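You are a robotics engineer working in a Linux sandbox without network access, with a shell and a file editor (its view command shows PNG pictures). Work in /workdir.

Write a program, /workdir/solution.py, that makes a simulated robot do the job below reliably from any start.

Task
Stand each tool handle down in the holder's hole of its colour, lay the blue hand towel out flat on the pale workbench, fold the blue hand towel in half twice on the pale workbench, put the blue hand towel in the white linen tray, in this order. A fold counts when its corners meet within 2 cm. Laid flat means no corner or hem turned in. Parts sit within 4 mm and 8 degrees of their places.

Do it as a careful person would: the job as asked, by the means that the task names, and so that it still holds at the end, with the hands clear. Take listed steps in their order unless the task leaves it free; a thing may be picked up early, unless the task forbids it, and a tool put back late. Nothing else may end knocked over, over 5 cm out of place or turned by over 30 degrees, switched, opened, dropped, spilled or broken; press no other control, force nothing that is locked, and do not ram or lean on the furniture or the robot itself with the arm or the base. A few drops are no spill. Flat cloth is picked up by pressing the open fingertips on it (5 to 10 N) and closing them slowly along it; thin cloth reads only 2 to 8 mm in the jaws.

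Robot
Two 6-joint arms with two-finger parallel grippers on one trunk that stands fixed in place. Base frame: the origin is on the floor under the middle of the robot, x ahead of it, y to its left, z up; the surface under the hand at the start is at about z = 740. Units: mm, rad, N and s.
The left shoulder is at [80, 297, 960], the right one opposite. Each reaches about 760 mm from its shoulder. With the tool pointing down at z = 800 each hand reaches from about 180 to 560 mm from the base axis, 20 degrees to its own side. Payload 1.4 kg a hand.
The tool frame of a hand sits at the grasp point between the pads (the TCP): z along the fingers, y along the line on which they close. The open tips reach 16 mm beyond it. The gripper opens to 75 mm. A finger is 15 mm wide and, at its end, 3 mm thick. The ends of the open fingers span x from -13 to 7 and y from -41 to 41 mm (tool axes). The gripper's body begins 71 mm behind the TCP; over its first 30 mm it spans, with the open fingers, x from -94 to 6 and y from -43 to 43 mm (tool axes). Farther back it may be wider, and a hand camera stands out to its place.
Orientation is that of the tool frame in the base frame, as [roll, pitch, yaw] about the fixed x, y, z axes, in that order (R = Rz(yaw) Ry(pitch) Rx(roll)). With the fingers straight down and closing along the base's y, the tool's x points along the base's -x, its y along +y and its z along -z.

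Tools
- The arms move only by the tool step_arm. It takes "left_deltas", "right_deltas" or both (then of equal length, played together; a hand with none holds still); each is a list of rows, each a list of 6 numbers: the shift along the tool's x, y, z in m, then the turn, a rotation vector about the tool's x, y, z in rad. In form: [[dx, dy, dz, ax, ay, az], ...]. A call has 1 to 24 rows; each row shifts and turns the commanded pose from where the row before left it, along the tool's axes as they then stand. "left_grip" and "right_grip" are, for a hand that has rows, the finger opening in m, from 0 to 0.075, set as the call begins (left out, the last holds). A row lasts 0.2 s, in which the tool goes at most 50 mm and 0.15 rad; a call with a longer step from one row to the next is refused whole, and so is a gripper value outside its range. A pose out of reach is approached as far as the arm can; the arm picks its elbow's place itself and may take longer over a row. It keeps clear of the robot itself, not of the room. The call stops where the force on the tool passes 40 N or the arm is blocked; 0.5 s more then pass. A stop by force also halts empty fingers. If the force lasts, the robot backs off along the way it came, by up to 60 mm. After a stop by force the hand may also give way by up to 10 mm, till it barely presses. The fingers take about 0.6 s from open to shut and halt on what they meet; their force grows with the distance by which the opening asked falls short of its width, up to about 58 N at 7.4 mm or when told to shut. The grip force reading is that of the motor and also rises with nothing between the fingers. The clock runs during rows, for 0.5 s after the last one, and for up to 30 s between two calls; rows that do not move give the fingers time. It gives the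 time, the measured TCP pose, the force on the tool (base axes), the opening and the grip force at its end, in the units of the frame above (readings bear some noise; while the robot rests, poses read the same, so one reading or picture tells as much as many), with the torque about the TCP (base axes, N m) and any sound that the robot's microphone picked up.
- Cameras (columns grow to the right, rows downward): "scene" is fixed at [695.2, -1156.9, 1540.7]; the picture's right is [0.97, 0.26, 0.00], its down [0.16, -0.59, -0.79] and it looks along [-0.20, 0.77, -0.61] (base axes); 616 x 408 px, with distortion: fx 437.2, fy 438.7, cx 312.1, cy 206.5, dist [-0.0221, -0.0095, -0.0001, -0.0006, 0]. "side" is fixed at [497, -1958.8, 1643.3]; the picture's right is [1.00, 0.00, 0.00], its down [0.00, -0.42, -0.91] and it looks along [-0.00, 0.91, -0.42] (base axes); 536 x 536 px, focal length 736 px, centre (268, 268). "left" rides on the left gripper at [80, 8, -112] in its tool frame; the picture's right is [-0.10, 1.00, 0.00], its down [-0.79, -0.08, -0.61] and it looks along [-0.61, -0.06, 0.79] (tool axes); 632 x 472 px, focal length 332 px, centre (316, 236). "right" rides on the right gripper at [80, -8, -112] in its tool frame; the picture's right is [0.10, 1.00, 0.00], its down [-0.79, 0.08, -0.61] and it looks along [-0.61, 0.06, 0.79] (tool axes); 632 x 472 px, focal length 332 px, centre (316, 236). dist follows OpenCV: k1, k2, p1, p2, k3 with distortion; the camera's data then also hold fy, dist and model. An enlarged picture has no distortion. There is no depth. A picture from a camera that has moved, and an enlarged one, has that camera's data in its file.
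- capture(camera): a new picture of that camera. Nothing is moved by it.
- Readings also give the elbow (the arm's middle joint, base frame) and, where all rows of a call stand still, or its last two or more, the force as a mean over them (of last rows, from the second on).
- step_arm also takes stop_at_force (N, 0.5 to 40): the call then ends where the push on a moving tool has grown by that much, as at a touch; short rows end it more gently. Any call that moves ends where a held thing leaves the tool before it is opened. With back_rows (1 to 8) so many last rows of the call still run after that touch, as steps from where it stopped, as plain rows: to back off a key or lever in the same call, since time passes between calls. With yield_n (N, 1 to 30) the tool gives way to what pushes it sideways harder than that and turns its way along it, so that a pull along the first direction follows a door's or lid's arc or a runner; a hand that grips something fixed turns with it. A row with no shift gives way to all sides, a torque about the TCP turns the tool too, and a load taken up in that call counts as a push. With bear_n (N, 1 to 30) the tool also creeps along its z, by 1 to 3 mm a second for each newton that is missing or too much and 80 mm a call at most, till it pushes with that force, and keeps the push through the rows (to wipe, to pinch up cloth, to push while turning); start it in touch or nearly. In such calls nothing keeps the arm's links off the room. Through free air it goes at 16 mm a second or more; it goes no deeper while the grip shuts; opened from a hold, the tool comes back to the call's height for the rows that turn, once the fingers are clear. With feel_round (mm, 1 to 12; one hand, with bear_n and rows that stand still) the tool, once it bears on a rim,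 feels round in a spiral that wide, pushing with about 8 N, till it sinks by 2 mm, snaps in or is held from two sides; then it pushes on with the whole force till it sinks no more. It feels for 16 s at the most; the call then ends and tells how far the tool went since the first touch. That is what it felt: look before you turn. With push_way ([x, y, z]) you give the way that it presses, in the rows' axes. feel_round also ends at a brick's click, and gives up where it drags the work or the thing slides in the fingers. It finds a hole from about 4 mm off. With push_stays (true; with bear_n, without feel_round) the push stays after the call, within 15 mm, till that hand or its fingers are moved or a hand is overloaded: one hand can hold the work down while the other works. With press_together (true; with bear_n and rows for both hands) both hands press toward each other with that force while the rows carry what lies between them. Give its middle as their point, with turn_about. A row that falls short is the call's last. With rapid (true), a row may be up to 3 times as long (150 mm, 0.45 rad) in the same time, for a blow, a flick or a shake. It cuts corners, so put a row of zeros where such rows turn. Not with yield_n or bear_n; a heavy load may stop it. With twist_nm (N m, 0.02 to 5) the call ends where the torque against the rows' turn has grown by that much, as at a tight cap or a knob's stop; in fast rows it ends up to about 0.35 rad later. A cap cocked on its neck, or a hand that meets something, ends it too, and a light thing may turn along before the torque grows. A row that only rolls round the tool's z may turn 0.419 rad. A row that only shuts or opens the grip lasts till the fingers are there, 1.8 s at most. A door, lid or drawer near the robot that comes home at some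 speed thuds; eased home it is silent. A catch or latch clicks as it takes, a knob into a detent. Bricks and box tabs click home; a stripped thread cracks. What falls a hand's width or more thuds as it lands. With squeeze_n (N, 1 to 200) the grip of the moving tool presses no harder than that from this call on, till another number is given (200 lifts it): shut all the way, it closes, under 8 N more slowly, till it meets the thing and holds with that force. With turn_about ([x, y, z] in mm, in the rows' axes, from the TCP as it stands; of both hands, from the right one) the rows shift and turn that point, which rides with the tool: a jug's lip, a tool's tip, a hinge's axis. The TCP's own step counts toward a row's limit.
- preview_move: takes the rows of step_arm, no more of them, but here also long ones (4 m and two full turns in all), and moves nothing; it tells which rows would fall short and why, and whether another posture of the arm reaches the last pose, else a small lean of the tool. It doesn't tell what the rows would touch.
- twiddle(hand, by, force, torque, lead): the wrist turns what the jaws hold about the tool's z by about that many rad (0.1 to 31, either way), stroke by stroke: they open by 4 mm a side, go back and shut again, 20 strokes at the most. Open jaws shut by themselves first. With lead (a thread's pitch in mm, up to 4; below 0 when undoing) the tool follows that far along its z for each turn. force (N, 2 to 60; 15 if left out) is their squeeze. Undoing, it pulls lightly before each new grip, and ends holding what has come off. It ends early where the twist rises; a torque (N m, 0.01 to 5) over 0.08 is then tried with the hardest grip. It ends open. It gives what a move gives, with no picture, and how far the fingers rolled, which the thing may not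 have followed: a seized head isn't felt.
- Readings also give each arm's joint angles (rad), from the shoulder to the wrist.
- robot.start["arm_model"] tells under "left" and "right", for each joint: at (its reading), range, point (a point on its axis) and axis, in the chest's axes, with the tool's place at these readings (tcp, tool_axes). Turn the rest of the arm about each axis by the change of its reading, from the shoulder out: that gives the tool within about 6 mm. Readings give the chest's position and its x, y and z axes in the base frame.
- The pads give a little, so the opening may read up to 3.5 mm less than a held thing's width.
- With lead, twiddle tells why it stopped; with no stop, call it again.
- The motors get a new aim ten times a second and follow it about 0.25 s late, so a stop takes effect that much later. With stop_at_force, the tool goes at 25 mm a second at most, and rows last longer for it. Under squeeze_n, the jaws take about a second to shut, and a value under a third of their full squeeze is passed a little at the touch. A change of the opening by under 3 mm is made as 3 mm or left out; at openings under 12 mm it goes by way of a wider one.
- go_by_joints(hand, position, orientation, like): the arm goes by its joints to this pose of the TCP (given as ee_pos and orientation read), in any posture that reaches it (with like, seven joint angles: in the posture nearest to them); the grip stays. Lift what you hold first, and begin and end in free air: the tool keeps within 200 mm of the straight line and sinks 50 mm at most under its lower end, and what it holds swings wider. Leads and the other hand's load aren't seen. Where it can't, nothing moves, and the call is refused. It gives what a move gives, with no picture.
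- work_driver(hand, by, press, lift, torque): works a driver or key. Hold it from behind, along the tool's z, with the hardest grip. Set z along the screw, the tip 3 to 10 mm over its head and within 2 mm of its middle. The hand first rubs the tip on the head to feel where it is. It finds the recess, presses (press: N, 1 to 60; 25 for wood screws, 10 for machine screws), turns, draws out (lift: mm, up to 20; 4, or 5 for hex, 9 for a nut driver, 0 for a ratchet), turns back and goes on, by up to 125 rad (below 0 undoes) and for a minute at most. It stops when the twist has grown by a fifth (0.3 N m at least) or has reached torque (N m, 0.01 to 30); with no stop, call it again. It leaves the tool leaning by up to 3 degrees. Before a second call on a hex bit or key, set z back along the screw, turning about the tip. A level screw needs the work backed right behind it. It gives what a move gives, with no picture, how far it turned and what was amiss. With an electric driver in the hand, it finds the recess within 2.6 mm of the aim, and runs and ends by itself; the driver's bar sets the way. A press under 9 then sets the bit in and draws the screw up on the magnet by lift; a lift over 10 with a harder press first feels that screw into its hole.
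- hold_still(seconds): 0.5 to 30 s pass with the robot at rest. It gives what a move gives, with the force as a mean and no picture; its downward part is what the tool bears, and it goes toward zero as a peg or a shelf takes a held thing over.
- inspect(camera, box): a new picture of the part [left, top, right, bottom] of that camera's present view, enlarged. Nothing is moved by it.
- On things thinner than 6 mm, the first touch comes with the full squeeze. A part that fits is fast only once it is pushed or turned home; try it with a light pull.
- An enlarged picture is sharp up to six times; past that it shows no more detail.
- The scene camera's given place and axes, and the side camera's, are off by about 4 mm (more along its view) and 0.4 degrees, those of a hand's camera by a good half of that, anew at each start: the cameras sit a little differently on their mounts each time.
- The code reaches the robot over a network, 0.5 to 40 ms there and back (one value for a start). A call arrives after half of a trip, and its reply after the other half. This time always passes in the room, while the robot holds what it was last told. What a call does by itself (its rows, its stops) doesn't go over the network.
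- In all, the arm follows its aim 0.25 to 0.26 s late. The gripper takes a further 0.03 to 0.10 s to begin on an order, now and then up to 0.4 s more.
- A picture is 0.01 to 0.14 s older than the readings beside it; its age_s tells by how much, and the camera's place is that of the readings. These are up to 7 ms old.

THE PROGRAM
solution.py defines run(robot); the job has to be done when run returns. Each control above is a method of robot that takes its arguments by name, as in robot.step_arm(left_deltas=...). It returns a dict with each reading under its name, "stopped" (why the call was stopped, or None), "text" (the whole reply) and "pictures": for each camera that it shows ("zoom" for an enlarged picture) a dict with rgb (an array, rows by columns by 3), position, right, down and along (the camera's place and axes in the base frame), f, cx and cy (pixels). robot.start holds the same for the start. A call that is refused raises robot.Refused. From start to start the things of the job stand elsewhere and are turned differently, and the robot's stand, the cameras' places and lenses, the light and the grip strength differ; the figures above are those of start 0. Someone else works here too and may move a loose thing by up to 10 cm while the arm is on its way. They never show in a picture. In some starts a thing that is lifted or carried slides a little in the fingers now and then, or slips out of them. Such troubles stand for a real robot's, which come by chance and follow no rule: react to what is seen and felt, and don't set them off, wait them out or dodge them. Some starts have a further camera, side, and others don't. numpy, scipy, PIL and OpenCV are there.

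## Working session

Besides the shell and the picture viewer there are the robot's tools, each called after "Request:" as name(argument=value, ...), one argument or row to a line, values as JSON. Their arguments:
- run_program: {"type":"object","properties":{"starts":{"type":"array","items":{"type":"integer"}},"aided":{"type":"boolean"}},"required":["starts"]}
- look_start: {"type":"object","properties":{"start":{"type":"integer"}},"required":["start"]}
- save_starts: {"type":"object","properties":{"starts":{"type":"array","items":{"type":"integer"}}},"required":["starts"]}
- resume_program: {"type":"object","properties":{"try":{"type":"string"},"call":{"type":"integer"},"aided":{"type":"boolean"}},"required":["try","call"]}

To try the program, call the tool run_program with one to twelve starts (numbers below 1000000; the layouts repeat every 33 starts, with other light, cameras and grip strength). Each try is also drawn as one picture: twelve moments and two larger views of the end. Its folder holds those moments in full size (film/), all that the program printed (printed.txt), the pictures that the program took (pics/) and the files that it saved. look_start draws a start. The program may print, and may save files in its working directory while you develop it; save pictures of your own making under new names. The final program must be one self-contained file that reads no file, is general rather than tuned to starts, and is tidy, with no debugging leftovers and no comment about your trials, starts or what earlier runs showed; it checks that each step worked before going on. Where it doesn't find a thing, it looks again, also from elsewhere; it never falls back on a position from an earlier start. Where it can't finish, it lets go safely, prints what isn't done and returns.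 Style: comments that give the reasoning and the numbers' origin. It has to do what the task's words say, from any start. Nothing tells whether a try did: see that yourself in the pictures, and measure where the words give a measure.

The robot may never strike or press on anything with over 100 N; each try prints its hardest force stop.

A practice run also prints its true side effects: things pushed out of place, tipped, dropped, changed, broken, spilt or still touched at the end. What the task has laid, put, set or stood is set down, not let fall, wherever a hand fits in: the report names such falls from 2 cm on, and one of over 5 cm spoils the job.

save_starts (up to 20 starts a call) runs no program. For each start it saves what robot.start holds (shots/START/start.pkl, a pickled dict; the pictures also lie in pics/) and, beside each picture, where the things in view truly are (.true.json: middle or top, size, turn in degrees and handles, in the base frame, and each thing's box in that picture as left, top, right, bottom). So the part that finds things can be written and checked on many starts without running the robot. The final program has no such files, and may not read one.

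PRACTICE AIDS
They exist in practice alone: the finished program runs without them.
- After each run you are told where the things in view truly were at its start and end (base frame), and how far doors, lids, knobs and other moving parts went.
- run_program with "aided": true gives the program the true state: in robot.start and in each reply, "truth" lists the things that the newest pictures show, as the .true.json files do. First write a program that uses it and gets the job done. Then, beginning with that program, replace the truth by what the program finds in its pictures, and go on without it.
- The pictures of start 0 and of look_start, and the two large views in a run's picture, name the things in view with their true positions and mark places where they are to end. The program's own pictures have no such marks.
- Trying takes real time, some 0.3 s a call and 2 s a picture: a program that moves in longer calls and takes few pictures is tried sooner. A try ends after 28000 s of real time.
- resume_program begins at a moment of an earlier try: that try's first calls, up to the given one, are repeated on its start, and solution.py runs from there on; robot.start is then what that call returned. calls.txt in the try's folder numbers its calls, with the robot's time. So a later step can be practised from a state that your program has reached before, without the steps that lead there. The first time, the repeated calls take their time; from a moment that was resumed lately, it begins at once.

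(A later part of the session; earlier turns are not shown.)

```bash
cd /workdir; ls; wc -l src/*.py; cat build.sh; cat src/70_towelwork.py
```

```text
__pycache__
build.sh
exp
lg.sh
m2.sh
mont.py
n.sh
pics
runs
shots
solution.py
src
start0
v.sh
v2.sh
v3.sh
w.sh
   93 src/00_head.py
  157 src/10_arm.py
   92 src/20_view.py
  128 src/30_rig.py
  146 src/40_calib.py
   44 src/45_room.py
  119 src/50_tool_sight.py
  286 src/55_tools.py
  144 src/60_towel_sight.py
  225 src/65_towel.py
  238 src/70_towelwork.py
   16 src/90_run.py
 1688 total
#!/bin/bash
# build.sh [exp files...] : library + experiment -> solution.py
cd /workdir
if [ $# -eq 0 ]; then cat src/*.py > solution.py; else cat $(ls src/*.py | grep -v 90_) exp/dev.py "$@" > solution.py; fi
python3 -m py_compile solution.py


# ---------------------------------------------------------------- spreading, folding and putting away the towel

# The swing that lays the towel out, row by row: x from its far end, height from the hanging one, pitch.  The hands
# go forward briskly and come back down as the free hem swings out, so that it lands flat and pointing away.
SWING = [(-130, 0, 95), (-65, 0, 95), (0, 0, 95), (0, -15, 95), (-8, -53, 92), (-45, -75, 88), (-90, -97, 84),
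         (-135, -125, 78), (-175, -160, 70)]
SWING_END = 700.0       # the arms reach no farther at that height
# Laying down a hanging piece: how far the hands still are from its end, their height, and their pitch toward it.
# They go along faster than they sink, or the lower edge digs in and turns under.  The half that comes to lie on top
# goes round the inside of the bend and gains some millimetres, the fewer the more the fingers point along the cloth.
FIRST_FOLD = [(264, 270, 5), (250, 245, 10), (151, 196, 10), (50, 85, 10), (15, 50, 10), (0, 35, 10)]
SECOND_FOLD = [(215, 175, 25), (205, 150, 28), (160, 136, 35), (95, 100, 45), (35, 55, 55), (0, 30, 55)]
INTO_TRAY = [(245, 305, 15), (238, 245, 15), (150, 200, 15), (50, 90, 15), (15, 55, 10), (0, 42, 5)]
STEPS = ["lay the towel out flat", "fold the towel once", "fold the towel twice", "put the towel in the tray"]
SHAPES = [TOWEL, TOWEL / (2, 1), TOWEL / 2]


class Towelwork(Cloth):

    # ---- laying it out flat

    @staticmethod
    def lies(towel, size, slack):
        """Whether the outline is a rectangle of that size."""
        box, stray = towel.rectangle()
        return np.all(np.abs(2 * box.half - sorted(size)[::-1]) < slack) and stray < slack

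    def free_hem(self, towel):
        """The left and right corner of a short hem that lies free on the robot's side of the towel, or None."""
        def doubt(pair):
            left, right = pair
            length = (right.index - left.index) % len(towel.rim)
            return (min(left.flaw, 3) + min(right.flaw, 3) + abs(length - TOWEL[1]) / 20
                    + (wrap(heading(left.point - right.point) - 90) / 50) ** 2)

        pair = min(itertools.permutations(towel.corners, 2), key=doubt, default=None)
        return dict(zip(HANDS, pair)) if pair and doubt(pair) < 7 else None

    @staticmethod
    def spot(hand, corner):
        """Where a hand scoops up the short hem at its corner, and the way into the cloth."""
        along = corner.ahead if hand == "left" else corner.behind
        return corner.point + INSET * along, heading(along) + 90 * SIDE[hand]

    def draw(self, corners):
        """Draw the corner that lies worst toward where the hands can best take it."""
        best = {hand: vec(self.edge + 145, self.y + SIDE[hand] * 105) for hand in corners}
        hand = max(corners, key=lambda hand: norm(corners[hand].point - best[hand]))
        inside = 54 * corners[hand].inward
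        self.slide(hand, corners[hand].point + inside, best[hand] + inside)

    def take_hem(self, corners, grips):
        self.hover({hand: raised(grip.pose(), 75) for hand, grip in grips.items()})
        for hand, grip in grips.items():
            point = corners[hand].point
            near = Towel([self.near[hand]], Grid(point - 100, point + 100, 0.5))
            corner = min(near.corners, key=lambda corner: norm(corner.point - point), default=None)
            if not corner or norm(corner.point - point) > 25:
                raise Failed("the corner is no longer where it was")
            place, way = self.spot(hand, corner)
            line = place + np.arange(-30, 30, 0.5)[:, None] * toward(way)
            grip.place = line[np.argmax(near.covers(line))]
        self.take(grips)

    def swing_out(self):
        """Hang the towel from the held hem, and lay it out with that hem near the robot."""
        width, top = 245, BENCH + TOWEL[0] + 3

        def at(x, z, pitch):
            return self.pair(vec(x, self.y), z, 0, pitch, width)

        self.carry(at(310, 900, 5), at(340, 1020, 35), at(420, 1150, 65), at(SWING_END - 195, top + 5, 92), speed=150)
        for width in np.arange(253, TOWEL[1] + 5, 10):      # spread the hands till the hem holds them back
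            self.carry(at(SWING_END - 195, top, 95), speed=60)
            reached = norm(self.rig.pose("left")[0] - self.rig.pose("right")[0])
            if reached < width - 9:
                break
        width = reached
        self.rig.call("hold_still", seconds=2)
        swing = [at(SWING_END + dx, top + dz, pitch) for dx, dz, pitch in SWING]
        trouble = self.rig.follow({hand: [poses[hand] for poses in swing] for hand in HANDS}, rapid=True)
        if trouble:
            raise Failed(trouble)
        near = max(self.edge + 40, 255)
        self.carry(at(near + 70, BENCH + 95, 15), at(near + 30, BENCH + 50, 5), at(near, BENCH + 41, 0), speed=130)
        self.release(HANDS)

    def pat(self, towel):
        """Press down the small tents that the scoops have left at the near corners."""
        _, left, right, _ = towel.sides(0)
        across = unit(left - right)
        way = heading(across) - 90
        grips = self.plan_grips({hand: (corner + 14 * toward(way) - 11 * SIDE[hand] * across, way)
                                 for hand, corner in zip(HANDS, (left, right))}, PINCH)
        if grips:
            poses = {hand: grip.pose() for hand, grip in grips.items()}
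            self.hover(lifted(poses, 45), 0)
            self.press(poses, PINCH.push)
            self.let_up(poses, 25)

    def spread(self, towel):
        """One step toward a flat towel."""
        corners = self.free_hem(towel)
        if not corners:
            raise Failed("no short hem lies free")
        grips = self.plan_grips({hand: self.spot(hand, corner) for hand, corner in corners.items()}, SCOOP)
        if grips:
            self.take_hem(corners, grips)
            self.swing_out()
        else:
            self.draw(corners)

    # ---- folding it

    def lopsided(self, hand, way):
        """How much farther the held piece reaches from the fingers toward the heading `way` than away from it."""
        view, point = self.rig.look(hand), self.rig.pose(hand)[0][:2]
        offsets = Towel([view], Grid(point - 220, point + 220, 1.0)).rim - point
        along = offsets[np.abs(SIDE[hand] * offsets @ toward(way + 90) + 15) < 15] @ toward(way)
        return along.max() + along.min()

    def fold(self, towel, gather, insets, middle, way, sign, laying):
        """Fold the piece across its length.  Taken up by the middle of its long sides, the two halves hang side by
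        side.  They are laid down together about `middle`, trailing toward the heading `way` or (sign -1) from it."""
        far_left, near_left, near_right, far_right = towel.sides(towel.rectangle()[0].yaw)
        left, right = (far_left + near_left) / 2, (far_right + near_right) / 2
        half, across = (norm(far_left - near_left) + norm(far_right - near_right)) / 4, unit(left - right)
        left, right, lying = left - insets[0] * across, right + insets[1] * across, heading(across) - 90
        grips = self.plan_grips({"left": (left, lying), "right": (right, lying)}, gather, swerves=(0,))
        if not grips:
            raise Failed("the hands can't get at the towel to fold it")
        held = norm(grips["left"].pose()[0] - grips["right"].pose()[0]) + 3, [grip.lean for grip in grips.values()]
        path = [self.pair(middle + sign * (short + 15 - half / 2) * toward(way), BENCH + z, way, sign * pitch, *held)
                for short, z, pitch in laying]

        def check():
            if gather is DOUBLE_PINCH:
                if self.arms["right"].opening < 2.7:
                    raise Failed("the fingers have missed the lower layer")
                print("lopsided", [round(self.lopsided(hand, lying)) for hand in HANDS])

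        self.hover({hand: raised(grip.pose(), 60) for hand, grip in grips.items()}, grips["left"].span)
        self.take(grips, check)
        self.carry(*[self.pair((left + right) / 2, BENCH + z, lying, pitch, *held) for z, pitch in ((0.7 * half, 5), (half + 36, 20))],
                   path[0], speed=120)
        self.rig.call("hold_still", seconds=2)
        self.carry(*path[1:], speed=110)
        self.release(HANDS, 30 if gather is DOUBLE_PINCH else 50)

    # ---- putting it away

    def look_in_tray(self):
        """Two views from over the tray, which also tell where it now stands."""
        arm, views = self.arms["right"], []
        for x in (330, 480):
            place = vec(x, self.tray.middle[1] + 30 if self.tray else -430)
            pose = arm.tilted((vec(place, 1000), facing(heading(place - arm.points[0][:2]), 0)))
            self.go(*self.way_to({"right": pose})[1:], grips={"right": 75})
            views.append(self.rig.look("right"))
        self.tray = find_tray(views) or self.tray
        if not self.tray:
            raise Failed("the tray is nowhere to be seen")
        return views

    def stow(self, towel):
        """Scoop up the folded towel by the short side with its hems, near the corners so that they stay together,
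        and lay it along the tray."""
        self.look_in_tray()
        far_left, near_left, near_right, far_right = towel.sides(0)
        along = (far_left + near_left - far_right - near_right) / 2
        length, way = norm(along), heading(along)
        grips = self.plan_grips({"right": (far_right + 60 * unit(near_right - far_right), way)}, STACK, swerves=(180, 188, 172))
        if not grips:
            raise Failed("the hand can't get at the folded towel")
        grip, arm = grips["right"], self.arms["right"]
        aside = norm((near_right + far_right) / 2 - grip.place)

        def over(share, z):
            return {"right": arm.tilted((vec(grip.place + share * along, BENCH + z), facing(way + grip.yaw)))}

        def at(short, z, pitch):
            yaw = self.tray.yaw
            place = self.tray.middle + aside * toward(yaw - 90) + (short - length / 2 + 22) * toward(yaw)
            return {"right": arm.tilted((vec(place, TRAY_FLOOR + z), pitched(yaw, pitch) @ facing(yaw - 90)))}

        self.hover({"right": raised(grip.pose(), 60)}, grip.span)
        self.take(grips)
        self.carry(over(0.2, 0.5 * length), over(0.5, length + 75), at(*INTO_TRAY[0]), speed=120)
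        self.rig.call("hold_still", seconds=1.5)
        self.carry(*[at(*step) for step in INTO_TRAY[1:]], speed=110)
        self.release(["right"], 40)

    def in_tray(self):
        views = self.look_in_tray()
        try:
            return self.tray.distance(Towel(views, z=TRAY_FLOOR + 3).rim).max() < 5
        except Failed:
            return False

    # ---- the whole job

    def let_go(self):
        """After a failed step: cloth that is still held is laid down, trailing away from the robot."""
        hands = self.holding()
        if hands and max(self.rig.pose(hand)[0][2] for hand in hands) > BENCH + 70:
            for x, z, pitch in ((520, 1150, 60), (480, 960, 40), (self.edge + 120, 800, 5)):
                poses = self.pair(vec(x, self.y), z, 0, pitch, 220)
                self.rig.move({hand: poses[hand] if hand in hands else self.abreast(330, 1000, 10, 640)[hand] for hand in HANDS}, speed=140)
        self.release(HANDS)

    def run(self):
        """Look, and take the next step from how the towel lies.  Returns the steps that aren't done."""
        done, patted = 0, False
        for _ in range(20):
            try:
                self.survey()
                towel = self.towel
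                done = next((k + 1 for k in range(min(done + 1, len(SHAPES))) if self.lies(towel, SHAPES[k], 14)), 0)
                if done == 0:
                    patted = False
                    self.spread(towel)
                elif done == 1 and not patted:
                    patted = True
                    self.pat(towel)
                elif done == 1:
                    self.fold(towel, PINCH, (14, 14), vec(max(430, self.edge + 200), min(self.limit - 195, 20)), 56, -1, FIRST_FOLD)
                elif done == 2:
                    self.fold(towel, DOUBLE_PINCH, (18, 23), vec(435, self.y - 20), 0, 1, SECOND_FOLD)
                else:
                    self.stow(towel)
                    if self.in_tray():
                        return []
            except Failed as failure:
                print(f"the towel: {failure}")
                self.let_go()
        return STEPS[done:]
```

```bash
cd /workdir; cat src/65_towel.py; cat src/90_run.py
```

```text
# ---------------------------------------------------------------- handling cloth

# Where the left hand goes to look at the towel: x, offset from the middle of the free strip, z, yaw, lean.
# The right hand goes to the mirrored places.
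TOWEL_LOOKOUTS = [(320, 190, 965, -80, -10), (290, 140, 990, -8, 0), (480, 140, 1000, -15, 27)]
SIDE = {"left": 1.0, "right": -1.0}
INSET = 16.0        # from a corner to the middle of the fingers, whose ends are 15 mm wide
# A way to gather a pleat: the push on the fingertips, the least opening that a good hold reads, and the stages of
# closing: the opening, how far the first finger is past the aim, and the pitch.  Empty fingers read up to 0.4 mm,
# a pleat of one layer about 2, of two layers 3 to 4 and of four layers 7 or more.
Gather = collections.namedtuple("Gather", "push reads stages")
# A scoop takes up a hem with a pleat only 15 mm high, which falls open again; a higher one topples and tucks the
# hem in.  One finger starts on the bench beside the hem, the other on the cloth, and they meet half way.
SCOOP = Gather(8, 1.2, [(37, -4, 2.5), (0, 14.5, 3.5)])
# The folded towel is 4 mm thick.  The pitch just makes up for that, so the first finger pushes all four hems.
STACK = Gather(15, 5.5, [(52, -6, 4), (34, 9, 6), (16, 18, 9), (0, 26, 9)])
# In a pinch both fingers are on the cloth.  A second layer buckles with the first only under a firm push,
# and needs a higher pleat to reach between the pads.
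PINCH = Gather(8, 1.2, [(37, -18.5, 0), (0, 0, 0)])
DOUBLE_PINCH = Gather(22, 1.2, [(43, -21.5, 0), (0, 0, 0)])


def lifted(poses, height):
    return {hand: raised(pose, height) for hand, pose in poses.items()}


def pitched(inward, degrees):
    """The turn that swings the fingers from straight down toward the heading `inward`."""
    return turn(np.radians(degrees) * vec(toward(inward - 90), 0))


class Grip:
    """How a hand takes the cloth: its fingers close along the heading `way`, which at a hem points into the cloth.
    Its yaw is counted from that heading."""

    def __init__(self, place, way, yaw, lean, gather):
        self.place, self.way, self.yaw, self.lean, self.gather = place, way, yaw, lean, gather
        self.span, self.stages = gather.stages[0][0], np.array(gather.stages[::-1]).T

    def pose(self, opening=None):
        opening = self.span if opening is None else opening
        past, pitch = (np.interp(opening, self.stages[0], column) for column in self.stages[1:])
        rotation = pitched(self.way, pitch) @ facing(self.way + self.yaw, self.lean)
        across = rotation[:, 1] * np.sign(rotation[:2, 1] @ toward(self.way))
        tip = vec(self.place + past * toward(self.way), (BENCH if pitch else CLOTH) + 7 * abs(np.sin(np.radians(self.lean))))
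        return tip - TIP * rotation[:, 2] + across * opening / 2, rotation


class Cloth:
    """What the hands can do with cloth on the free strip of bench between the tool board and the tray."""

    def __init__(self, rig, views, things):
        self.rig, self.arms = rig, rig.arms
        self.things = things                        # what the hands have to keep clear of, the holder first
        self.limit = things[0].middle[1] - 105      # the board reaches this far from the holder's middle
        self.edge = bench_edge(views, self.limit - 20)
        self.tray = find_tray(views)
        self.y = self.limit - 50 - TOWEL[1] / 2     # the middle of the strip
        self.towel, self.views, self.near = None, [], {}        # from the last survey, and from over the grips

    # ---- moving

    def go(self, *poses, **options):
        """Move the hands through poses, each a dict by hand; being stopped on the way fails the step."""
        trouble = self.rig.move({hand: [pose[hand] for pose in poses] for hand in poses[0]}, **options)
        if trouble:
            raise Failed(trouble)

    def abreast(self, x, z, lean, width, yaw=0.0):
        """Both hands side by side over the strip, turned in by `yaw`."""
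        return {hand: arm.eased((vec(x, self.y + SIDE[hand] * width / 2, z), facing(-SIDE[hand] * yaw, lean)))
                for hand, arm in self.arms.items()}

    def clear(self, poses, opening=50):
        """Whether the hands reach these poses and touch neither each other nor anything on the bench."""
        boxes = self.things + [BEAM] + ([self.tray] if self.tray else [])
        return (all(clear_of(boxes, pose, opening, 8) and self.arms[hand].reaches(pose) for hand, pose in poses.items())
                and (len(poses) == 1 or apart(poses, opening) > 27))

    def roomy(self, poses):
        """Poses above these, high enough to clear the standing tools.  The right hand makes room for both to turn."""
        most = {"left": np.inf, "right": poses["left"][0][1] - 310}
        return {hand: self.arms[hand].eased((np.clip(point, (285, -np.inf, 935), (540, most[hand], 1050)), rotation))
                for hand, (point, rotation) in poses.items()}

    def here(self):
        return {hand: self.rig.pose(hand) for hand in HANDS}

    def way_to(self, poses):
        """The way to poses near the bench; a hand that has none stands aside."""
        poses = {**self.abreast(330, 950, 10, 560), **poses}
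        return self.roomy(self.here()), self.roomy(poses), poses

    def allowed(self, poses):
        """Whether the robot would take the hands there, with 8 mm to spare toward its own body."""
        return self.rig.allows(*self.way_to({hand: (point - (8, 0, 0), rotation) for hand, (point, rotation) in poses.items()}))

    def hover(self, poses, opening=75):
        """Go to poses over the towel, and see that nobody has moved it meanwhile: no wood shows where it lay."""
        self.go(*self.way_to(poses), grips=dict.fromkeys(HANDS, opening))
        self.near = {hand: self.rig.look(hand) for hand in poses}
        for view in self.near.values():
            if (view.plan_mask(TABLE, CLOTH, shrunk(woody(view.rgb), 2)) & shrunk(self.towel.mask, 14)).sum() > 500:
                raise Failed("the towel has been moved")

    # ---- looking

    def survey(self):
        self.views = []
        self.go(self.roomy(self.here()), grips=dict.fromkeys(HANDS, 75))
        for x, aside, z, yaw, lean in TOWEL_LOOKOUTS:
            self.go(self.abreast(x, z, lean, 2 * aside, -yaw))
            self.views += [self.rig.look(hand) for hand in HANDS]
        self.tray = find_tray(self.views) or self.tray
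        self.towel = Towel(self.views)

    # ---- taking hold

    def press(self, poses, force):
        """Set the fingertips down at these poses and bear on them."""
        self.go(lifted(poses, 12), speed=90)
        self.rig.settle(lifted(poses, 12), 2.0)
        self.go(lifted(poses, 2), speed=50)
        self.rig.still(poses, 8 if force > 10 else 5, bear_n=force)

    def let_up(self, poses, height):
        """Lift after pressing, which has left the command some 20 mm too deep.  The robot may take the cloth's
        settling in the fingers for a slip and stop once."""
        for hand in poses:
            self.arms[hand].command = self.arms[hand].q.copy()
        if self.rig.move(lifted(poses, height + 20), speed=90):
            self.go(lifted(poses, height), speed=90)

    def slide(self, hand, start, end):
        """Draw the cloth over the bench under one hand's fingertips: it slides more easily on wood than on them."""
        for lean, swerve in itertools.product((-12, -24, 0, 12, 24), (30, 60, 0, -30)):
            rotation = facing(heading(start - self.arms[hand].points[0][:2]) + swerve * SIDE[hand], lean)
            first, last = ({hand: (vec(place, CLOTH + 3) - TIP * rotation[:, 2], rotation)} for place in (start, end))
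            if all(self.clear(poses, 16) for poses in (first, last, lifted(first, 50), lifted(last, 50))) and self.allowed(first):
                break
        else:
            raise Failed("the fingers can't get at the towel to draw it")
        self.hover(lifted(first, 50), 16)
        self.press(first, 4)
        rows = int(norm(end - start) / 16) + 1
        self.rig.follow({hand: [between(first[hand], last[hand], (k + 1) / rows) for k in range(rows)]}, pressing=True, bear_n=4)
        self.let_up({hand: self.rig.pose(hand)}, 30)

    def plan_grips(self, spots, gather, swerves=(0, 8, -8, 16, -16)):
        """The most natural grips that the robot can make, or None.  `spots` gives each hand's place and way.
        The hands face each other, leaning apart to make room."""
        options = {hand: [] for hand in spots}
        for hand, swerve, lean in itertools.product(spots, swerves, (8, 0, 13, 18, 24, -8, -16, -24)):
            grip = Grip(*spots[hand], swerve - 90 * SIDE[hand], lean, gather)
            if self.clear({hand: grip.pose()}) and self.clear({hand: raised(grip.pose(), 75)}, 75):
                options[hand].append((abs(swerve - swerves[0]) / 6 + ((lean - 5) / 14) ** 2, grip))
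        previews = 0
        for choice in sorted(itertools.product(*options.values()), key=lambda choice: sum(cost for cost, _ in choice)):
            grips = {hand: grip for hand, (_, grip) in zip(spots, choice)}
            poses = {hand: grip.pose() for hand, grip in grips.items()}
            if previews < 10 and (len(poses) == 1 or apart(poses, 50) > 36 + 2 * previews):
                previews += 1
                if self.allowed(poses):
                    return grips
        return None

    def work_fingers(self, grips, openings):
        """Press the fingertips on the cloth and take them through these openings."""
        stages = [{hand: grip.pose(opening) for hand, grip in grips.items()} for opening in openings]
        push = next(iter(grips.values())).gather.push
        self.press(stages[0], push)
        for (before, after), opening in zip(itertools.pairwise(stages), openings[1:]):
            options = {f"{hand}_grip": opening / 1000 for hand in grips}
            for hand, (point, rotation) in before.items():
                # The fingers drag the hand about as they close; most of that is taken back at each stage.
                shift = after[hand][0] - point + 0.6 * vec((point - self.rig.pose(hand)[0])[:2], 0)
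                options[f"{hand}_deltas"] = [list(vec(rotation.T @ shift / 1000, rotvec(rotation.T @ after[hand][1])) / 3)] * 3
            if self.rig.call("step_arm", bear_n=push, **options)["stopped"]:
                self.rig.still(grips, 8, bear_n=push)       # the robot took the cloth's buckling for a slip, and let up
        self.let_up(stages[-1], 20)

    def take(self, grips, check=lambda: None):
        """Gather the pleats, with the hands over their places, and lift them a little.  The fingers close by 6 mm at
        a time: in longer jerks a lower layer is left behind.  A bad hold is smoothed out again."""
        span = next(iter(grips.values())).span
        self.go({hand: raised(grip.pose(), 40) for hand, grip in grips.items()}, grips=dict.fromkeys(grips, span))
        self.work_fingers(grips, [*range(span, 12, -6), 0])
        try:
            if any(self.arms[hand].opening < grip.gather.reads for hand, grip in grips.items()):
                raise Failed("the fingers have missed the cloth, or a layer of it")
            check()
        except Failed:
            self.work_fingers(grips, [0, span / 2, span])
            raise

    def holding(self):
        return [hand for hand in HANDS if SCOOP.reads < self.arms[hand].opening < 16]

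    def check_hold(self, hands):
        if set(hands) - set(self.holding()):
            raise Failed("the towel is not in the fingers")

    def carry(self, *poses, **options):
        self.go(*poses, **options)
        self.check_hold(poses[0])

    def release(self, hands, opening=50):
        """Open the fingers, draw them back off the cloth, and rise."""
        self.rig.still(hands, 4, grips=dict.fromkeys(hands, opening))
        back = {hand: (point - 30 * rotation[:, 2], rotation) for hand in hands for point, rotation in [self.rig.pose(hand)]}
        self.go(back, {hand: self.arms[hand].tilted(raised(pose, 35)) for hand, pose in back.items()}, speed=80)

    def holds(self, hand, place, z, way, pitch, lean):
        """The pose of a hand that holds cloth which trails toward `way`, as near as its wrist and reach allow."""
        arm = self.arms[hand]
        radial = heading(place - arm.points[0][:2])
        yaw = radial + np.clip(wrap(way - 90 * SIDE[hand] - radial), -104, 104)       # the wrist rolls by 118 degrees
        return arm.tilted((vec(place, z), pitched(way, pitch) @ facing(yaw, lean)))

    def pair(self, middle, z, way, pitch, width, leans=(8, 8)):
        """Both hands, facing each other along an edge of the cloth that runs across the heading `way`."""
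        return {hand: self.holds(hand, middle + SIDE[hand] * width / 2 * toward(way + 90), z, way, pitch, lean)
                for hand, lean in zip(HANDS, leans)}


# ---------------------------------------------------------------- the job

def run(robot):
    rig = Rig(robot)
    undone = [f"stand the {colour} tool in its hole" for colour in COLOURS] + STEPS
    try:
        views = calibrate(rig)
        tools = Toolwork(rig, views)
        undone = [f"stand the {colour} tool in its hole" for colour in tools.run()] + STEPS
        if tools.holes:
            undone = undone[:-len(STEPS)] + Towelwork(rig, views, tools.holder()).run()
    except Failed as failure:
        print(f"stopped: {failure}")
    print("not done: " + "; ".join(undone) if undone else "all done")
```

```bash
cd /workdir; cat src/00_head.py src/10_arm.py src/20_view.py src/30_rig.py
```

```text
"""Stand five clay tools in their holder, then spread, fold twice and put away a hand towel.

Units are mm, rad and N in the robot's base frame.  A pose is a pair (point, rotation matrix).
"""
import collections
import itertools

import cv2
import numpy as np
from scipy import ndimage, optimize

HANDS = ("left", "right")
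BENCH = 740.0       # height of the bench top; the calibration pins the frame to it
TIP = 16.0          # the fingertips reach this far beyond the TCP
UP = np.array([0.0, 0.0, 1.0])


class Failed(Exception):
    """A step could not be done."""


class OutOfReach(Failed):
    """No posture of the arm gives the pose."""


# ---------------------------------------------------------------- geometry

def vec(*parts):
    return np.hstack(parts).astype(float)


def norm(v):
    return float(np.linalg.norm(v))


def unit(v):
    return np.asarray(v, float) / max(norm(v), 1e-9)


def turn(rotvec):
    return cv2.Rodrigues(np.asarray(rotvec, float))[0]


def rotvec(rotation):
    axis = 0.5 * vec(rotation[2, 1] - rotation[1, 2], rotation[0, 2] - rotation[2, 0], rotation[1, 0] - rotation[0, 1])
    sine, cosine = norm(axis), 0.5 * (np.trace(rotation) - 1)
    if sine < 1e-4 and cosine < 0:
        return cv2.Rodrigues(np.ascontiguousarray(rotation))[0].ravel()
    return unit(axis) * np.arctan2(sine, cosine)


def squared(matrix):
    """The rotation nearest to a matrix whose entries were rounded."""
    left, _, right = np.linalg.svd(matrix)
    return left @ right


def heading(v):
    """Direction of a vector in plan, in degrees from the base's x axis."""
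    return float(np.degrees(np.arctan2(v[1], v[0])))


def toward(degrees):
    return vec(np.cos(np.radians(degrees)), np.sin(np.radians(degrees)))


def wrap(degrees):
    return (degrees + 180.0) % 360.0 - 180.0


def cross(a, b):
    return a[..., 0] * b[..., 1] - a[..., 1] * b[..., 0]


def fit_line(points):
    """A point on the line, its direction from first to last, and the points' scatter about it."""
    middle = points.mean(axis=0)
    spread, axes = np.linalg.svd(points - middle, full_matrices=False)[1:]
    return middle, axes[0] * np.sign(axes[0] @ (points[-1] - points[0])), spread[1] / np.sqrt(len(points))


def facing(yaw, lean=0.0):
    """Fingers down, the hand's camera looking toward `yaw`, the fingers leaning that way by `lean` (degrees)."""
    return turn([0, 0, np.radians(yaw)]) @ turn([0, -np.radians(lean), 0]) @ np.diag([-1.0, 1.0, -1.0])


def between(a, b, share):
    return a[0] + share * (b[0] - a[0]), a[1] @ turn(share * rotvec(a[1].T @ b[1]))


def raised(pose, height):
    return pose[0] + height * UP, pose[1]


# ---------------------------------------------------------------- the arms

class Arm:
    """Kinematics of one arm: as its motors read (nominal), and as it truly stands."""

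    JOINTS = [0, 1, 3, 4, 5, 6]     # the third of the seven listed joints is a dummy
    # Measured on this arm: how far each motor trails its command (friction), how far the link trails
    # the motor (gear play), and how far it bends per N m of its own weight.
    FRICTION = np.array([5.0, 12.0, 12.0, 7.0, 6.0, 6.0]) * 1e-3
    PLAY = np.radians([0.15, 0.06, 0.02, 0.08, 0.06, 0.10])
    FLEX = np.radians([0.0, 0.04, 0.10, 0.50, 0.85, 0.50])
    MASSES = np.array([1.2, 1.0, 0.45, 0.4, 0.7])       # kg, upper arm to gripper
    MIDDLING = vec(0.4, 0.4, 1.6, 1.0, 1.57, 0.2)       # a posture from which to seek others
    # Spread of the errors that differ at each start: joint zeros, the base's shift and tilt,
    # the camera's shift and turn on its mount.
    SPREAD = vec(np.radians([0.3, 0.4, 0.4, 3.0, 3.0, 3.0]), [12.0] * 3, np.radians([0.4, 0.6]),
                 [2.5] * 3, np.radians([0.25] * 3))

    def __init__(self, hand, start):
        model = start["arm_model"][hand]
        self.hand = hand
        self.side = 1.0 if hand == "left" else -1.0
        self.zero = np.array(model["at"])[self.JOINTS]
        self.limits = np.array(model["range"])[self.JOINTS]
        self.axes = np.array([unit(model["axis"][j]) for j in self.JOINTS])
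        self.points = np.array(model["point"])[self.JOINTS] + start["chest position"]
        self.home = vec(model["tcp"]) + start["chest position"], squared(np.array(model["tool_axes"]).T)
        self.errors = np.zeros(len(self.SPREAD))
        self.read(start)
        self.command = self.q.copy()        # the joint angles that the motors are told, as far as known
        self.picture = picture = start["pictures"][hand]
        point, rotation = self.chain(self.q)[:2]
        self.mount = rotation.T @ (picture["position"] - point), squared(rotation.T @ camera_axes(picture))

    def chain(self, q):
        """TCP point and rotation, and each joint's point and axis, for these angles."""
        rotation, shift = np.eye(3), np.zeros(3)
        points, axes = np.empty((6, 3)), np.empty((6, 3))
        for j in range(6):
            points[j], axes[j] = rotation @ self.points[j] + shift, rotation @ self.axes[j]
            rotation = rotation @ turn(self.axes[j] * (q[j] - self.zero[j]))
            shift = points[j] - rotation @ self.points[j]
        return rotation @ self.home[0] + shift, rotation @ self.home[1], points, axes

    def bend(self, q):
        tcp, _, points, axes = self.chain(q)
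        centres = np.array([(points[1] + points[2]) / 2, (points[2] + points[3]) / 2, (points[3] + points[4]) / 2,
                            points[5], 0.6 * points[5] + 0.4 * tcp])
        torque = np.zeros(6)
        for j in range(1, 6):
            lever = self.MASSES[j - 1:] @ (centres[j - 1:] - points[j])
            torque[j] = 9.81e-3 * (lever[0] * axes[j, 1] - lever[1] * axes[j, 0])
        return self.FLEX * torque

    def links(self):
        """Link angles as they stand now, but for the unknown joint zeros."""
        return self.q + self.bend(self.q) - self.PLAY * np.clip((self.command - self.q) / self.FRICTION, -1, 1)

    def true_pose(self, links, errors=None):
        errors = self.errors if errors is None else errors
        point, rotation = self.chain(links + errors[:6])[:2]
        tilt = turn(vec(errors[9:11], 0))
        return tilt @ (point - self.points[0]) + self.points[0] + errors[6:9], tilt @ rotation

    def true_mount(self, errors=None):
        errors = self.errors if errors is None else errors
        return self.mount[0] + errors[11:14], turn(errors[14:17]) @ self.mount[1]

    def camera_pose(self, pose, errors=None):
        offset, axes = self.true_mount(errors)
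        return pose[0] + pose[1] @ offset, pose[1] @ axes

    @property
    def pose(self):
        return self.true_pose(self.links())

    def invert(self, pose, q):
        """Newton's method on the nominal chain, from the posture q."""
        q = q.copy()
        for _ in range(25):
            point, rotation, points, axes = self.chain(q)
            miss = vec(pose[0] - point, 200 * rotvec(pose[1] @ rotation.T))
            if norm(miss) < 0.02:
                return q
            jacobian = np.vstack([np.cross(axes, point - points).T, 200 * axes.T])
            step = np.linalg.solve(jacobian.T @ jacobian + 4 * np.eye(6), jacobian.T @ miss)
            q += step * min(1.0, 0.5 / np.abs(step).max())
        raise OutOfReach(f"the {self.hand} hand can't reach {np.round(pose[0])}")

    def solve(self, pose, seed=None, margin=0.03):
        """Motor angles that truly put the TCP at the pose."""
        tilt = turn(vec(self.errors[9:11], 0))
        nominal = tilt.T @ (pose[0] - self.points[0] - self.errors[6:9]) + self.points[0], tilt.T @ pose[1]
        q = self.invert(nominal, self.q if seed is None else seed) - self.errors[:6]
        q[5] = np.radians(wrap(np.degrees(q[5])))
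        q -= self.bend(q)
        # The elbow is straight at 0.24 rad; near there the hand can no longer be steered.
        if q[2] < 0.45 or np.any(q < self.limits[:, 0] + margin) or np.any(q > self.limits[:, 1] - margin):
            raise OutOfReach(f"the {self.hand} hand can't reach {np.round(pose[0])}")
        return q

    def reaches(self, *poses):
        q = self.MIDDLING
        try:
            for pose in poses:
                q = self.solve(pose, q, margin=0.07)
        except OutOfReach:
            return False
        return True

    def eased(self, pose):
        """The pose, turned toward the arm's easiest attitude by as little as it takes to reach it."""
        easy = pose[0], facing(heading(pose[0] - self.points[0]), 35)
        return next(filter(self.reaches, (between(pose, easy, share) for share in np.linspace(0, 1, 11))), pose)

    def tilted(self, pose):
        """The pose, its fingers swung away from the shoulder by as little as it takes to reach it."""
        axis = vec(toward(heading(pose[0] - self.points[0]) - 90), 0)
        swung = ((pose[0], turn(np.radians(degrees) * axis) @ pose[1]) for degrees in range(0, 71, 5))
        return next(filter(self.reaches, swung), pose)

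    def read(self, reply):
        """Take up a reply's readings.  The pose is given more finely than the angles, so they come from it."""
        roll, pitch, yaw = reply[f"{self.hand}_orientation"]
        pose = vec(reply[f"{self.hand}_ee_pos"]), turn([0, 0, yaw]) @ turn([0, pitch, 0]) @ turn([roll, 0, 0])
        self.q = np.array(reply[f"{self.hand}_joint angles"])[self.JOINTS]
        try:
            self.q = self.invert(pose, self.q)
        except OutOfReach:
            pass
        self.opening = reply[f"{self.hand}_opening"]
        self.force = vec(reply.get(f"{self.hand}_mean force", reply[f"{self.hand}_force"]))

    def commands(self, poses):
        """Motor commands along the poses, each joint led by its friction and play the way that it moves."""
        known = {-1: self.q}
        for k, pose in enumerate(poses):
            try:
                known[k] = self.solve(pose, known[max(known)])
            except OutOfReach:      # a stretch that is out of reach is bridged in the joints
                if k == len(poses) - 1 or self.reaches(pose):
                    known[k] = self.solve(pose, self.MIDDLING)
        angles = np.array([np.interp(range(len(poses)), list(known), joint) for joint in zip(*known.values())]).T
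        q, lead, out = self.q, self.command - self.q, []
        for ahead in angles:
            moves = np.abs(ahead - q) > self.PLAY + 0.0008
            lead = np.where(moves, (self.FRICTION + self.PLAY) * np.sign(ahead - q), lead)
            q = np.where(moves, ahead, q)
            out.append(q + lead)
        return out

    def row(self, a, b):
        """The row of step_arm that takes the command from the angles a to b."""
        (p, r), (p2, r2) = self.chain(a)[:2], self.chain(b)[:2]
        return vec(r.T @ (p2 - p) / 1000, rotvec(r.T @ r2))


# ---------------------------------------------------------------- pictures

def camera_axes(picture):
    return np.array([picture["right"], picture["down"], picture["along"]]).T


class View:
    """A picture without distortion, and the true pose of its camera."""

    def __init__(self, picture, pose, hidden=None, gains=1.0):
        self.rgb = np.clip(picture["rgb"][..., :3] * gains, 0, 255).astype(np.uint8)
        self.f = picture["f"]
        self.centre = vec(picture["cx"], picture["cy"]) - 0.5      # pixel centres lie at whole numbers here
        self.position, self.axes = pose
        self.hidden = np.zeros(self.rgb.shape[:2], bool) if hidden is None else hidden

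    def project(self, points):
        local = (np.asarray(points, float) - self.position) @ self.axes
        return self.f * local[..., :2] / np.maximum(local[..., 2:], 1e-3) + self.centre

    def rays(self, pixels):
        flat = (np.asarray(pixels, float) - self.centre) / self.f
        return np.concatenate([flat, np.ones(flat.shape[:-1] + (1,))], -1) @ self.axes.T

    def at_height(self, pixels, z):
        rays = self.rays(pixels)
        return self.position + rays * (z - self.position[2]) / np.minimum(rays[..., 2:], -1e-3)

    def plan(self, grid, z=BENCH, image=None):
        """The picture as if it lay in the level plane z, on the grid; and which cells it shows."""
        to_camera = self.axes.T @ np.column_stack([[0, grid.step, 0], [grid.step, 0, 0], vec(grid.low, z) - self.position])
        mapping = np.array([[self.f, 0, self.centre[0]], [0, self.f, self.centre[1]], [0, 0, 1]]) @ to_camera
        size = grid.shape[::-1]
        plan = cv2.warpPerspective(self.rgb if image is None else image, mapping, size,
                                   flags=cv2.INTER_LINEAR | cv2.WARP_INVERSE_MAP, borderMode=cv2.BORDER_REPLICATE)
        shown = np.pad(~self.hidden[2:-2, 2:-2], 2).astype(np.uint8)
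        seen = cv2.warpPerspective(shown, mapping, size, flags=cv2.INTER_NEAREST | cv2.WARP_INVERSE_MAP) > 0
        depth = to_camera[2, 0] * np.arange(size[0]) + to_camera[2, 1] * np.arange(size[1])[:, None] + to_camera[2, 2]
        return plan, seen & (depth > 1)

    def plan_mask(self, grid, z, mask):
        plan, seen = self.plan(grid, z, mask.astype(np.uint8) * 255)
        return (plan > 127) & seen


class Grid:
    """Cells on a level plane; rows run along x, columns along y."""

    def __init__(self, low, high, step):
        self.low, self.step = vec(low)[:2], step
        self.shape = tuple(int(n) for n in np.ceil((vec(high)[:2] - self.low) / step))

    def place(self, pixels):
        """From (column, row) to (x, y)."""
        return self.low + self.step * np.asarray(pixels, float)[..., ::-1]

    def pixel(self, places):
        return ((np.asarray(places, float)[..., :2] - self.low) / self.step)[..., ::-1]

    def sample(self, image, places):
        cells = np.clip(np.rint(self.pixel(places)[..., ::-1]).astype(int), 0, np.array(self.shape) - 1)
        return image[cells[..., 0], cells[..., 1]]

    def places(self):
        return self.low + self.step * np.moveaxis(np.indices(self.shape), 0, -1)


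def disc(radius):
    return cv2.getStructuringElement(cv2.MORPH_ELLIPSE, (2 * int(radius) + 1,) * 2)


def grown(mask, radius):
    return cv2.dilate(mask.astype(np.uint8), disc(radius)) > 0


def shrunk(mask, radius):
    return cv2.erode(mask.astype(np.uint8), disc(radius)) > 0


def patches(mask, least=1):
    """The connected parts of a mask with at least so many cells, largest first."""
    count, labels, stats, _ = cv2.connectedComponentsWithStats(mask.astype(np.uint8))
    order = sorted(range(1, count), key=lambda k: -stats[k, cv2.CC_STAT_AREA])
    return [labels == k for k in order if stats[k, cv2.CC_STAT_AREA] >= least]


def outline(mask):
    """The longest outer contour, as (column, row)."""
    contours = cv2.findContours(mask.astype(np.uint8), cv2.RETR_EXTERNAL, cv2.CHAIN_APPROX_NONE)[0]
    return max(contours, key=len)[:, 0].astype(float)


# ---------------------------------------------------------------- moving and looking

class Rig:
    """The robot, driven in true coordinates."""

    ROW = 0.2       # seconds

    def __init__(self, robot):
        self.robot = robot
        self.arms = {hand: Arm(hand, robot.start) for hand in HANDS}
        self.gripper = {hand: None for hand in HANDS}       # the pixels that the open gripper covers
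        self.gains = {hand: 1.0 for hand in HANDS}          # these take out each camera's colour cast
        self.clock = self.calm_at = 0.0

    def call(self, name, **arguments):
        try:
            reply = getattr(self.robot, name)(**arguments)
        except self.robot.Refused as refusal:
            raise Failed(f"{name} was refused: {refusal}") from refusal
        if "clock" in reply:
            self.clock = reply["clock"]
            for arm in self.arms.values():
                arm.read(reply)
        return reply

    def pose(self, hand):
        return self.arms[hand].pose

    def follow(self, paths, grips=None, pressing=False, **options):
        """Play equally long lists of poses, a row each.  Returns why the robot stopped short, or None."""
        arms = [self.arms[hand] for hand in paths]
        ahead = list(np.stack([arm.commands(paths[arm.hand]) for arm in arms], axis=1))
        elbows = np.array([[arm.q for arm in arms]] + ahead)[..., 2]
        scale = 3 if options.get("rapid") else 1
        options.update({f"{hand}_grip": width / 1000 for hand, width in (grips or {}).items()})
        while ahead:
            rows = []
            while ahead and len(rows) < 24:
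                row = np.array([arm.row(arm.command, angles) for arm, angles in zip(arms, ahead[0])])
                if np.any(np.linalg.norm(row.reshape(-1, 2, 3), axis=2) > scale * vec(0.049, 0.147)):
                    ahead.insert(0, (ahead[0] + [arm.command for arm in arms]) / 2)
                    continue
                rows.append(row)
                for arm, angles in zip(arms, ahead.pop(0)):
                    arm.command = angles
            try:
                reply = self.call("step_arm", **{f"{hand}_deltas": [row[k].tolist() for row in rows] for k, hand in enumerate(paths)}, **options)
            except Failed as refusal:
                reply = {"stopped": str(refusal), "text": ""}
            astray = max(norm(arm.chain(arm.command)[0] - arm.chain(arm.q)[0]) for arm in arms)
            trouble = reply["stopped"] or ("out of reach" if "out of reach" in reply["text"] and astray > 25 else None)
            if trouble or not pressing:
                for hand in paths:
                    self.resync(hand)
            if trouble:
                return trouble
        # After a move with the elbow nearly straight, the hand takes two seconds to come to where it is read.
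        if np.any((elbows.min(axis=0) < 1.0) & (np.ptp(elbows, axis=0) > 0.1)):
            self.calm_at = self.clock + 2.5
        return None

    def calm(self):
        if self.calm_at > self.clock + 0.5:
            self.call("hold_still", seconds=self.calm_at - self.clock)

    def resync(self, hand):
        """In free air a motor rests within its friction of the command, so any more is error in the record."""
        arm = self.arms[hand]
        arm.command = arm.q + np.clip(arm.command - arm.q, -1.25 * arm.FRICTION, 1.25 * arm.FRICTION)

    def move(self, targets, speed=190.0, spin=0.55, **options):
        """Go straight through each hand's poses, all hands in step; speed in mm/s, spin in rad/s."""
        targets = {hand: [self.pose(hand)] + (way if isinstance(way, list) else [way]) for hand, way in targets.items()}
        paths = {hand: [] for hand in targets}
        for k in range(1, max(map(len, targets.values()))):
            legs = {hand: (way[min(k - 1, len(way) - 1)], way[min(k, len(way) - 1)]) for hand, way in targets.items()}
            seconds = max(max(norm(b[0] - a[0]) / speed, norm(rotvec(a[1].T @ b[1])) / spin) for a, b in legs.values())
            count = max(1, int(np.ceil(seconds / self.ROW)))
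            for hand, (a, b) in legs.items():
                paths[hand] += [between(a, b, (i + 1) / count) for i in range(count)]
        return self.follow(paths, **options)

    def allows(self, *poses):
        """Whether the robot would take the hands through these poses (dicts by hand) without meeting itself."""
        rows, parts = {}, 24 // len(poses)
        for hand in poses[0]:
            arm = self.arms[hand]
            legs = itertools.pairwise([arm.pose] + [pose[hand] for pose in poses])
            try:
                angles = [arm.command] + arm.commands([between(a, b, k / parts) for a, b in legs for k in range(1, parts + 1)])
            except OutOfReach:
                return False
            rows[f"{hand}_deltas"] = [arm.row(a, b).tolist() for a, b in itertools.pairwise(angles)]
        return "fall short" not in self.call("preview_move", **rows)["text"]

    def settle(self, targets, within=1.5):
        """Take out what friction left over; returns the largest distance that remains."""
        self.calm()
        for attempt in range(5):
            misses = {hand: norm(self.pose(hand)[0] - pose[0]) for hand, pose in targets.items()}
            astray = {hand: [targets[hand]] for hand, miss in misses.items() if miss > within}
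            if not astray or attempt == 4:
                return max(misses.values())
            self.follow(astray)

    def still(self, hands, rows, grips=None, **options):
        """Rows that leave the command where it is."""
        options.update({f"{hand}_deltas": [[0.0] * 6] * rows for hand in hands})
        options.update({f"{hand}_grip": width / 1000 for hand, width in (grips or {}).items()})
        return self.call("step_arm", **options)

    def look(self, hand):
        arm = self.arms[hand]
        self.calm()
        picture = self.call("capture", camera=hand)["pictures"][hand]
        return View(picture, arm.camera_pose(arm.pose), self.gripper[hand], self.gains[hand])

    def look_closely(self, hand, point, reach):
        """An enlarged picture of what lies within `reach` of a point in the hand camera's present view."""
        arm = self.arms[hand]
        self.calm()
        view = View(arm.picture, arm.camera_pose(arm.pose))
        size = vec(view.rgb.shape[1::-1])
        half = reach * view.f / norm(point - view.position) * size / size[1]
        middle = np.clip(view.project(point), half, size - half)
        picture = self.call("inspect", camera=hand, box=[int(v) for v in vec(middle - half, middle + half)])["pictures"]["zoom"]
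        return View(picture, arm.camera_pose(arm.pose), gains=self.gains[hand])
```

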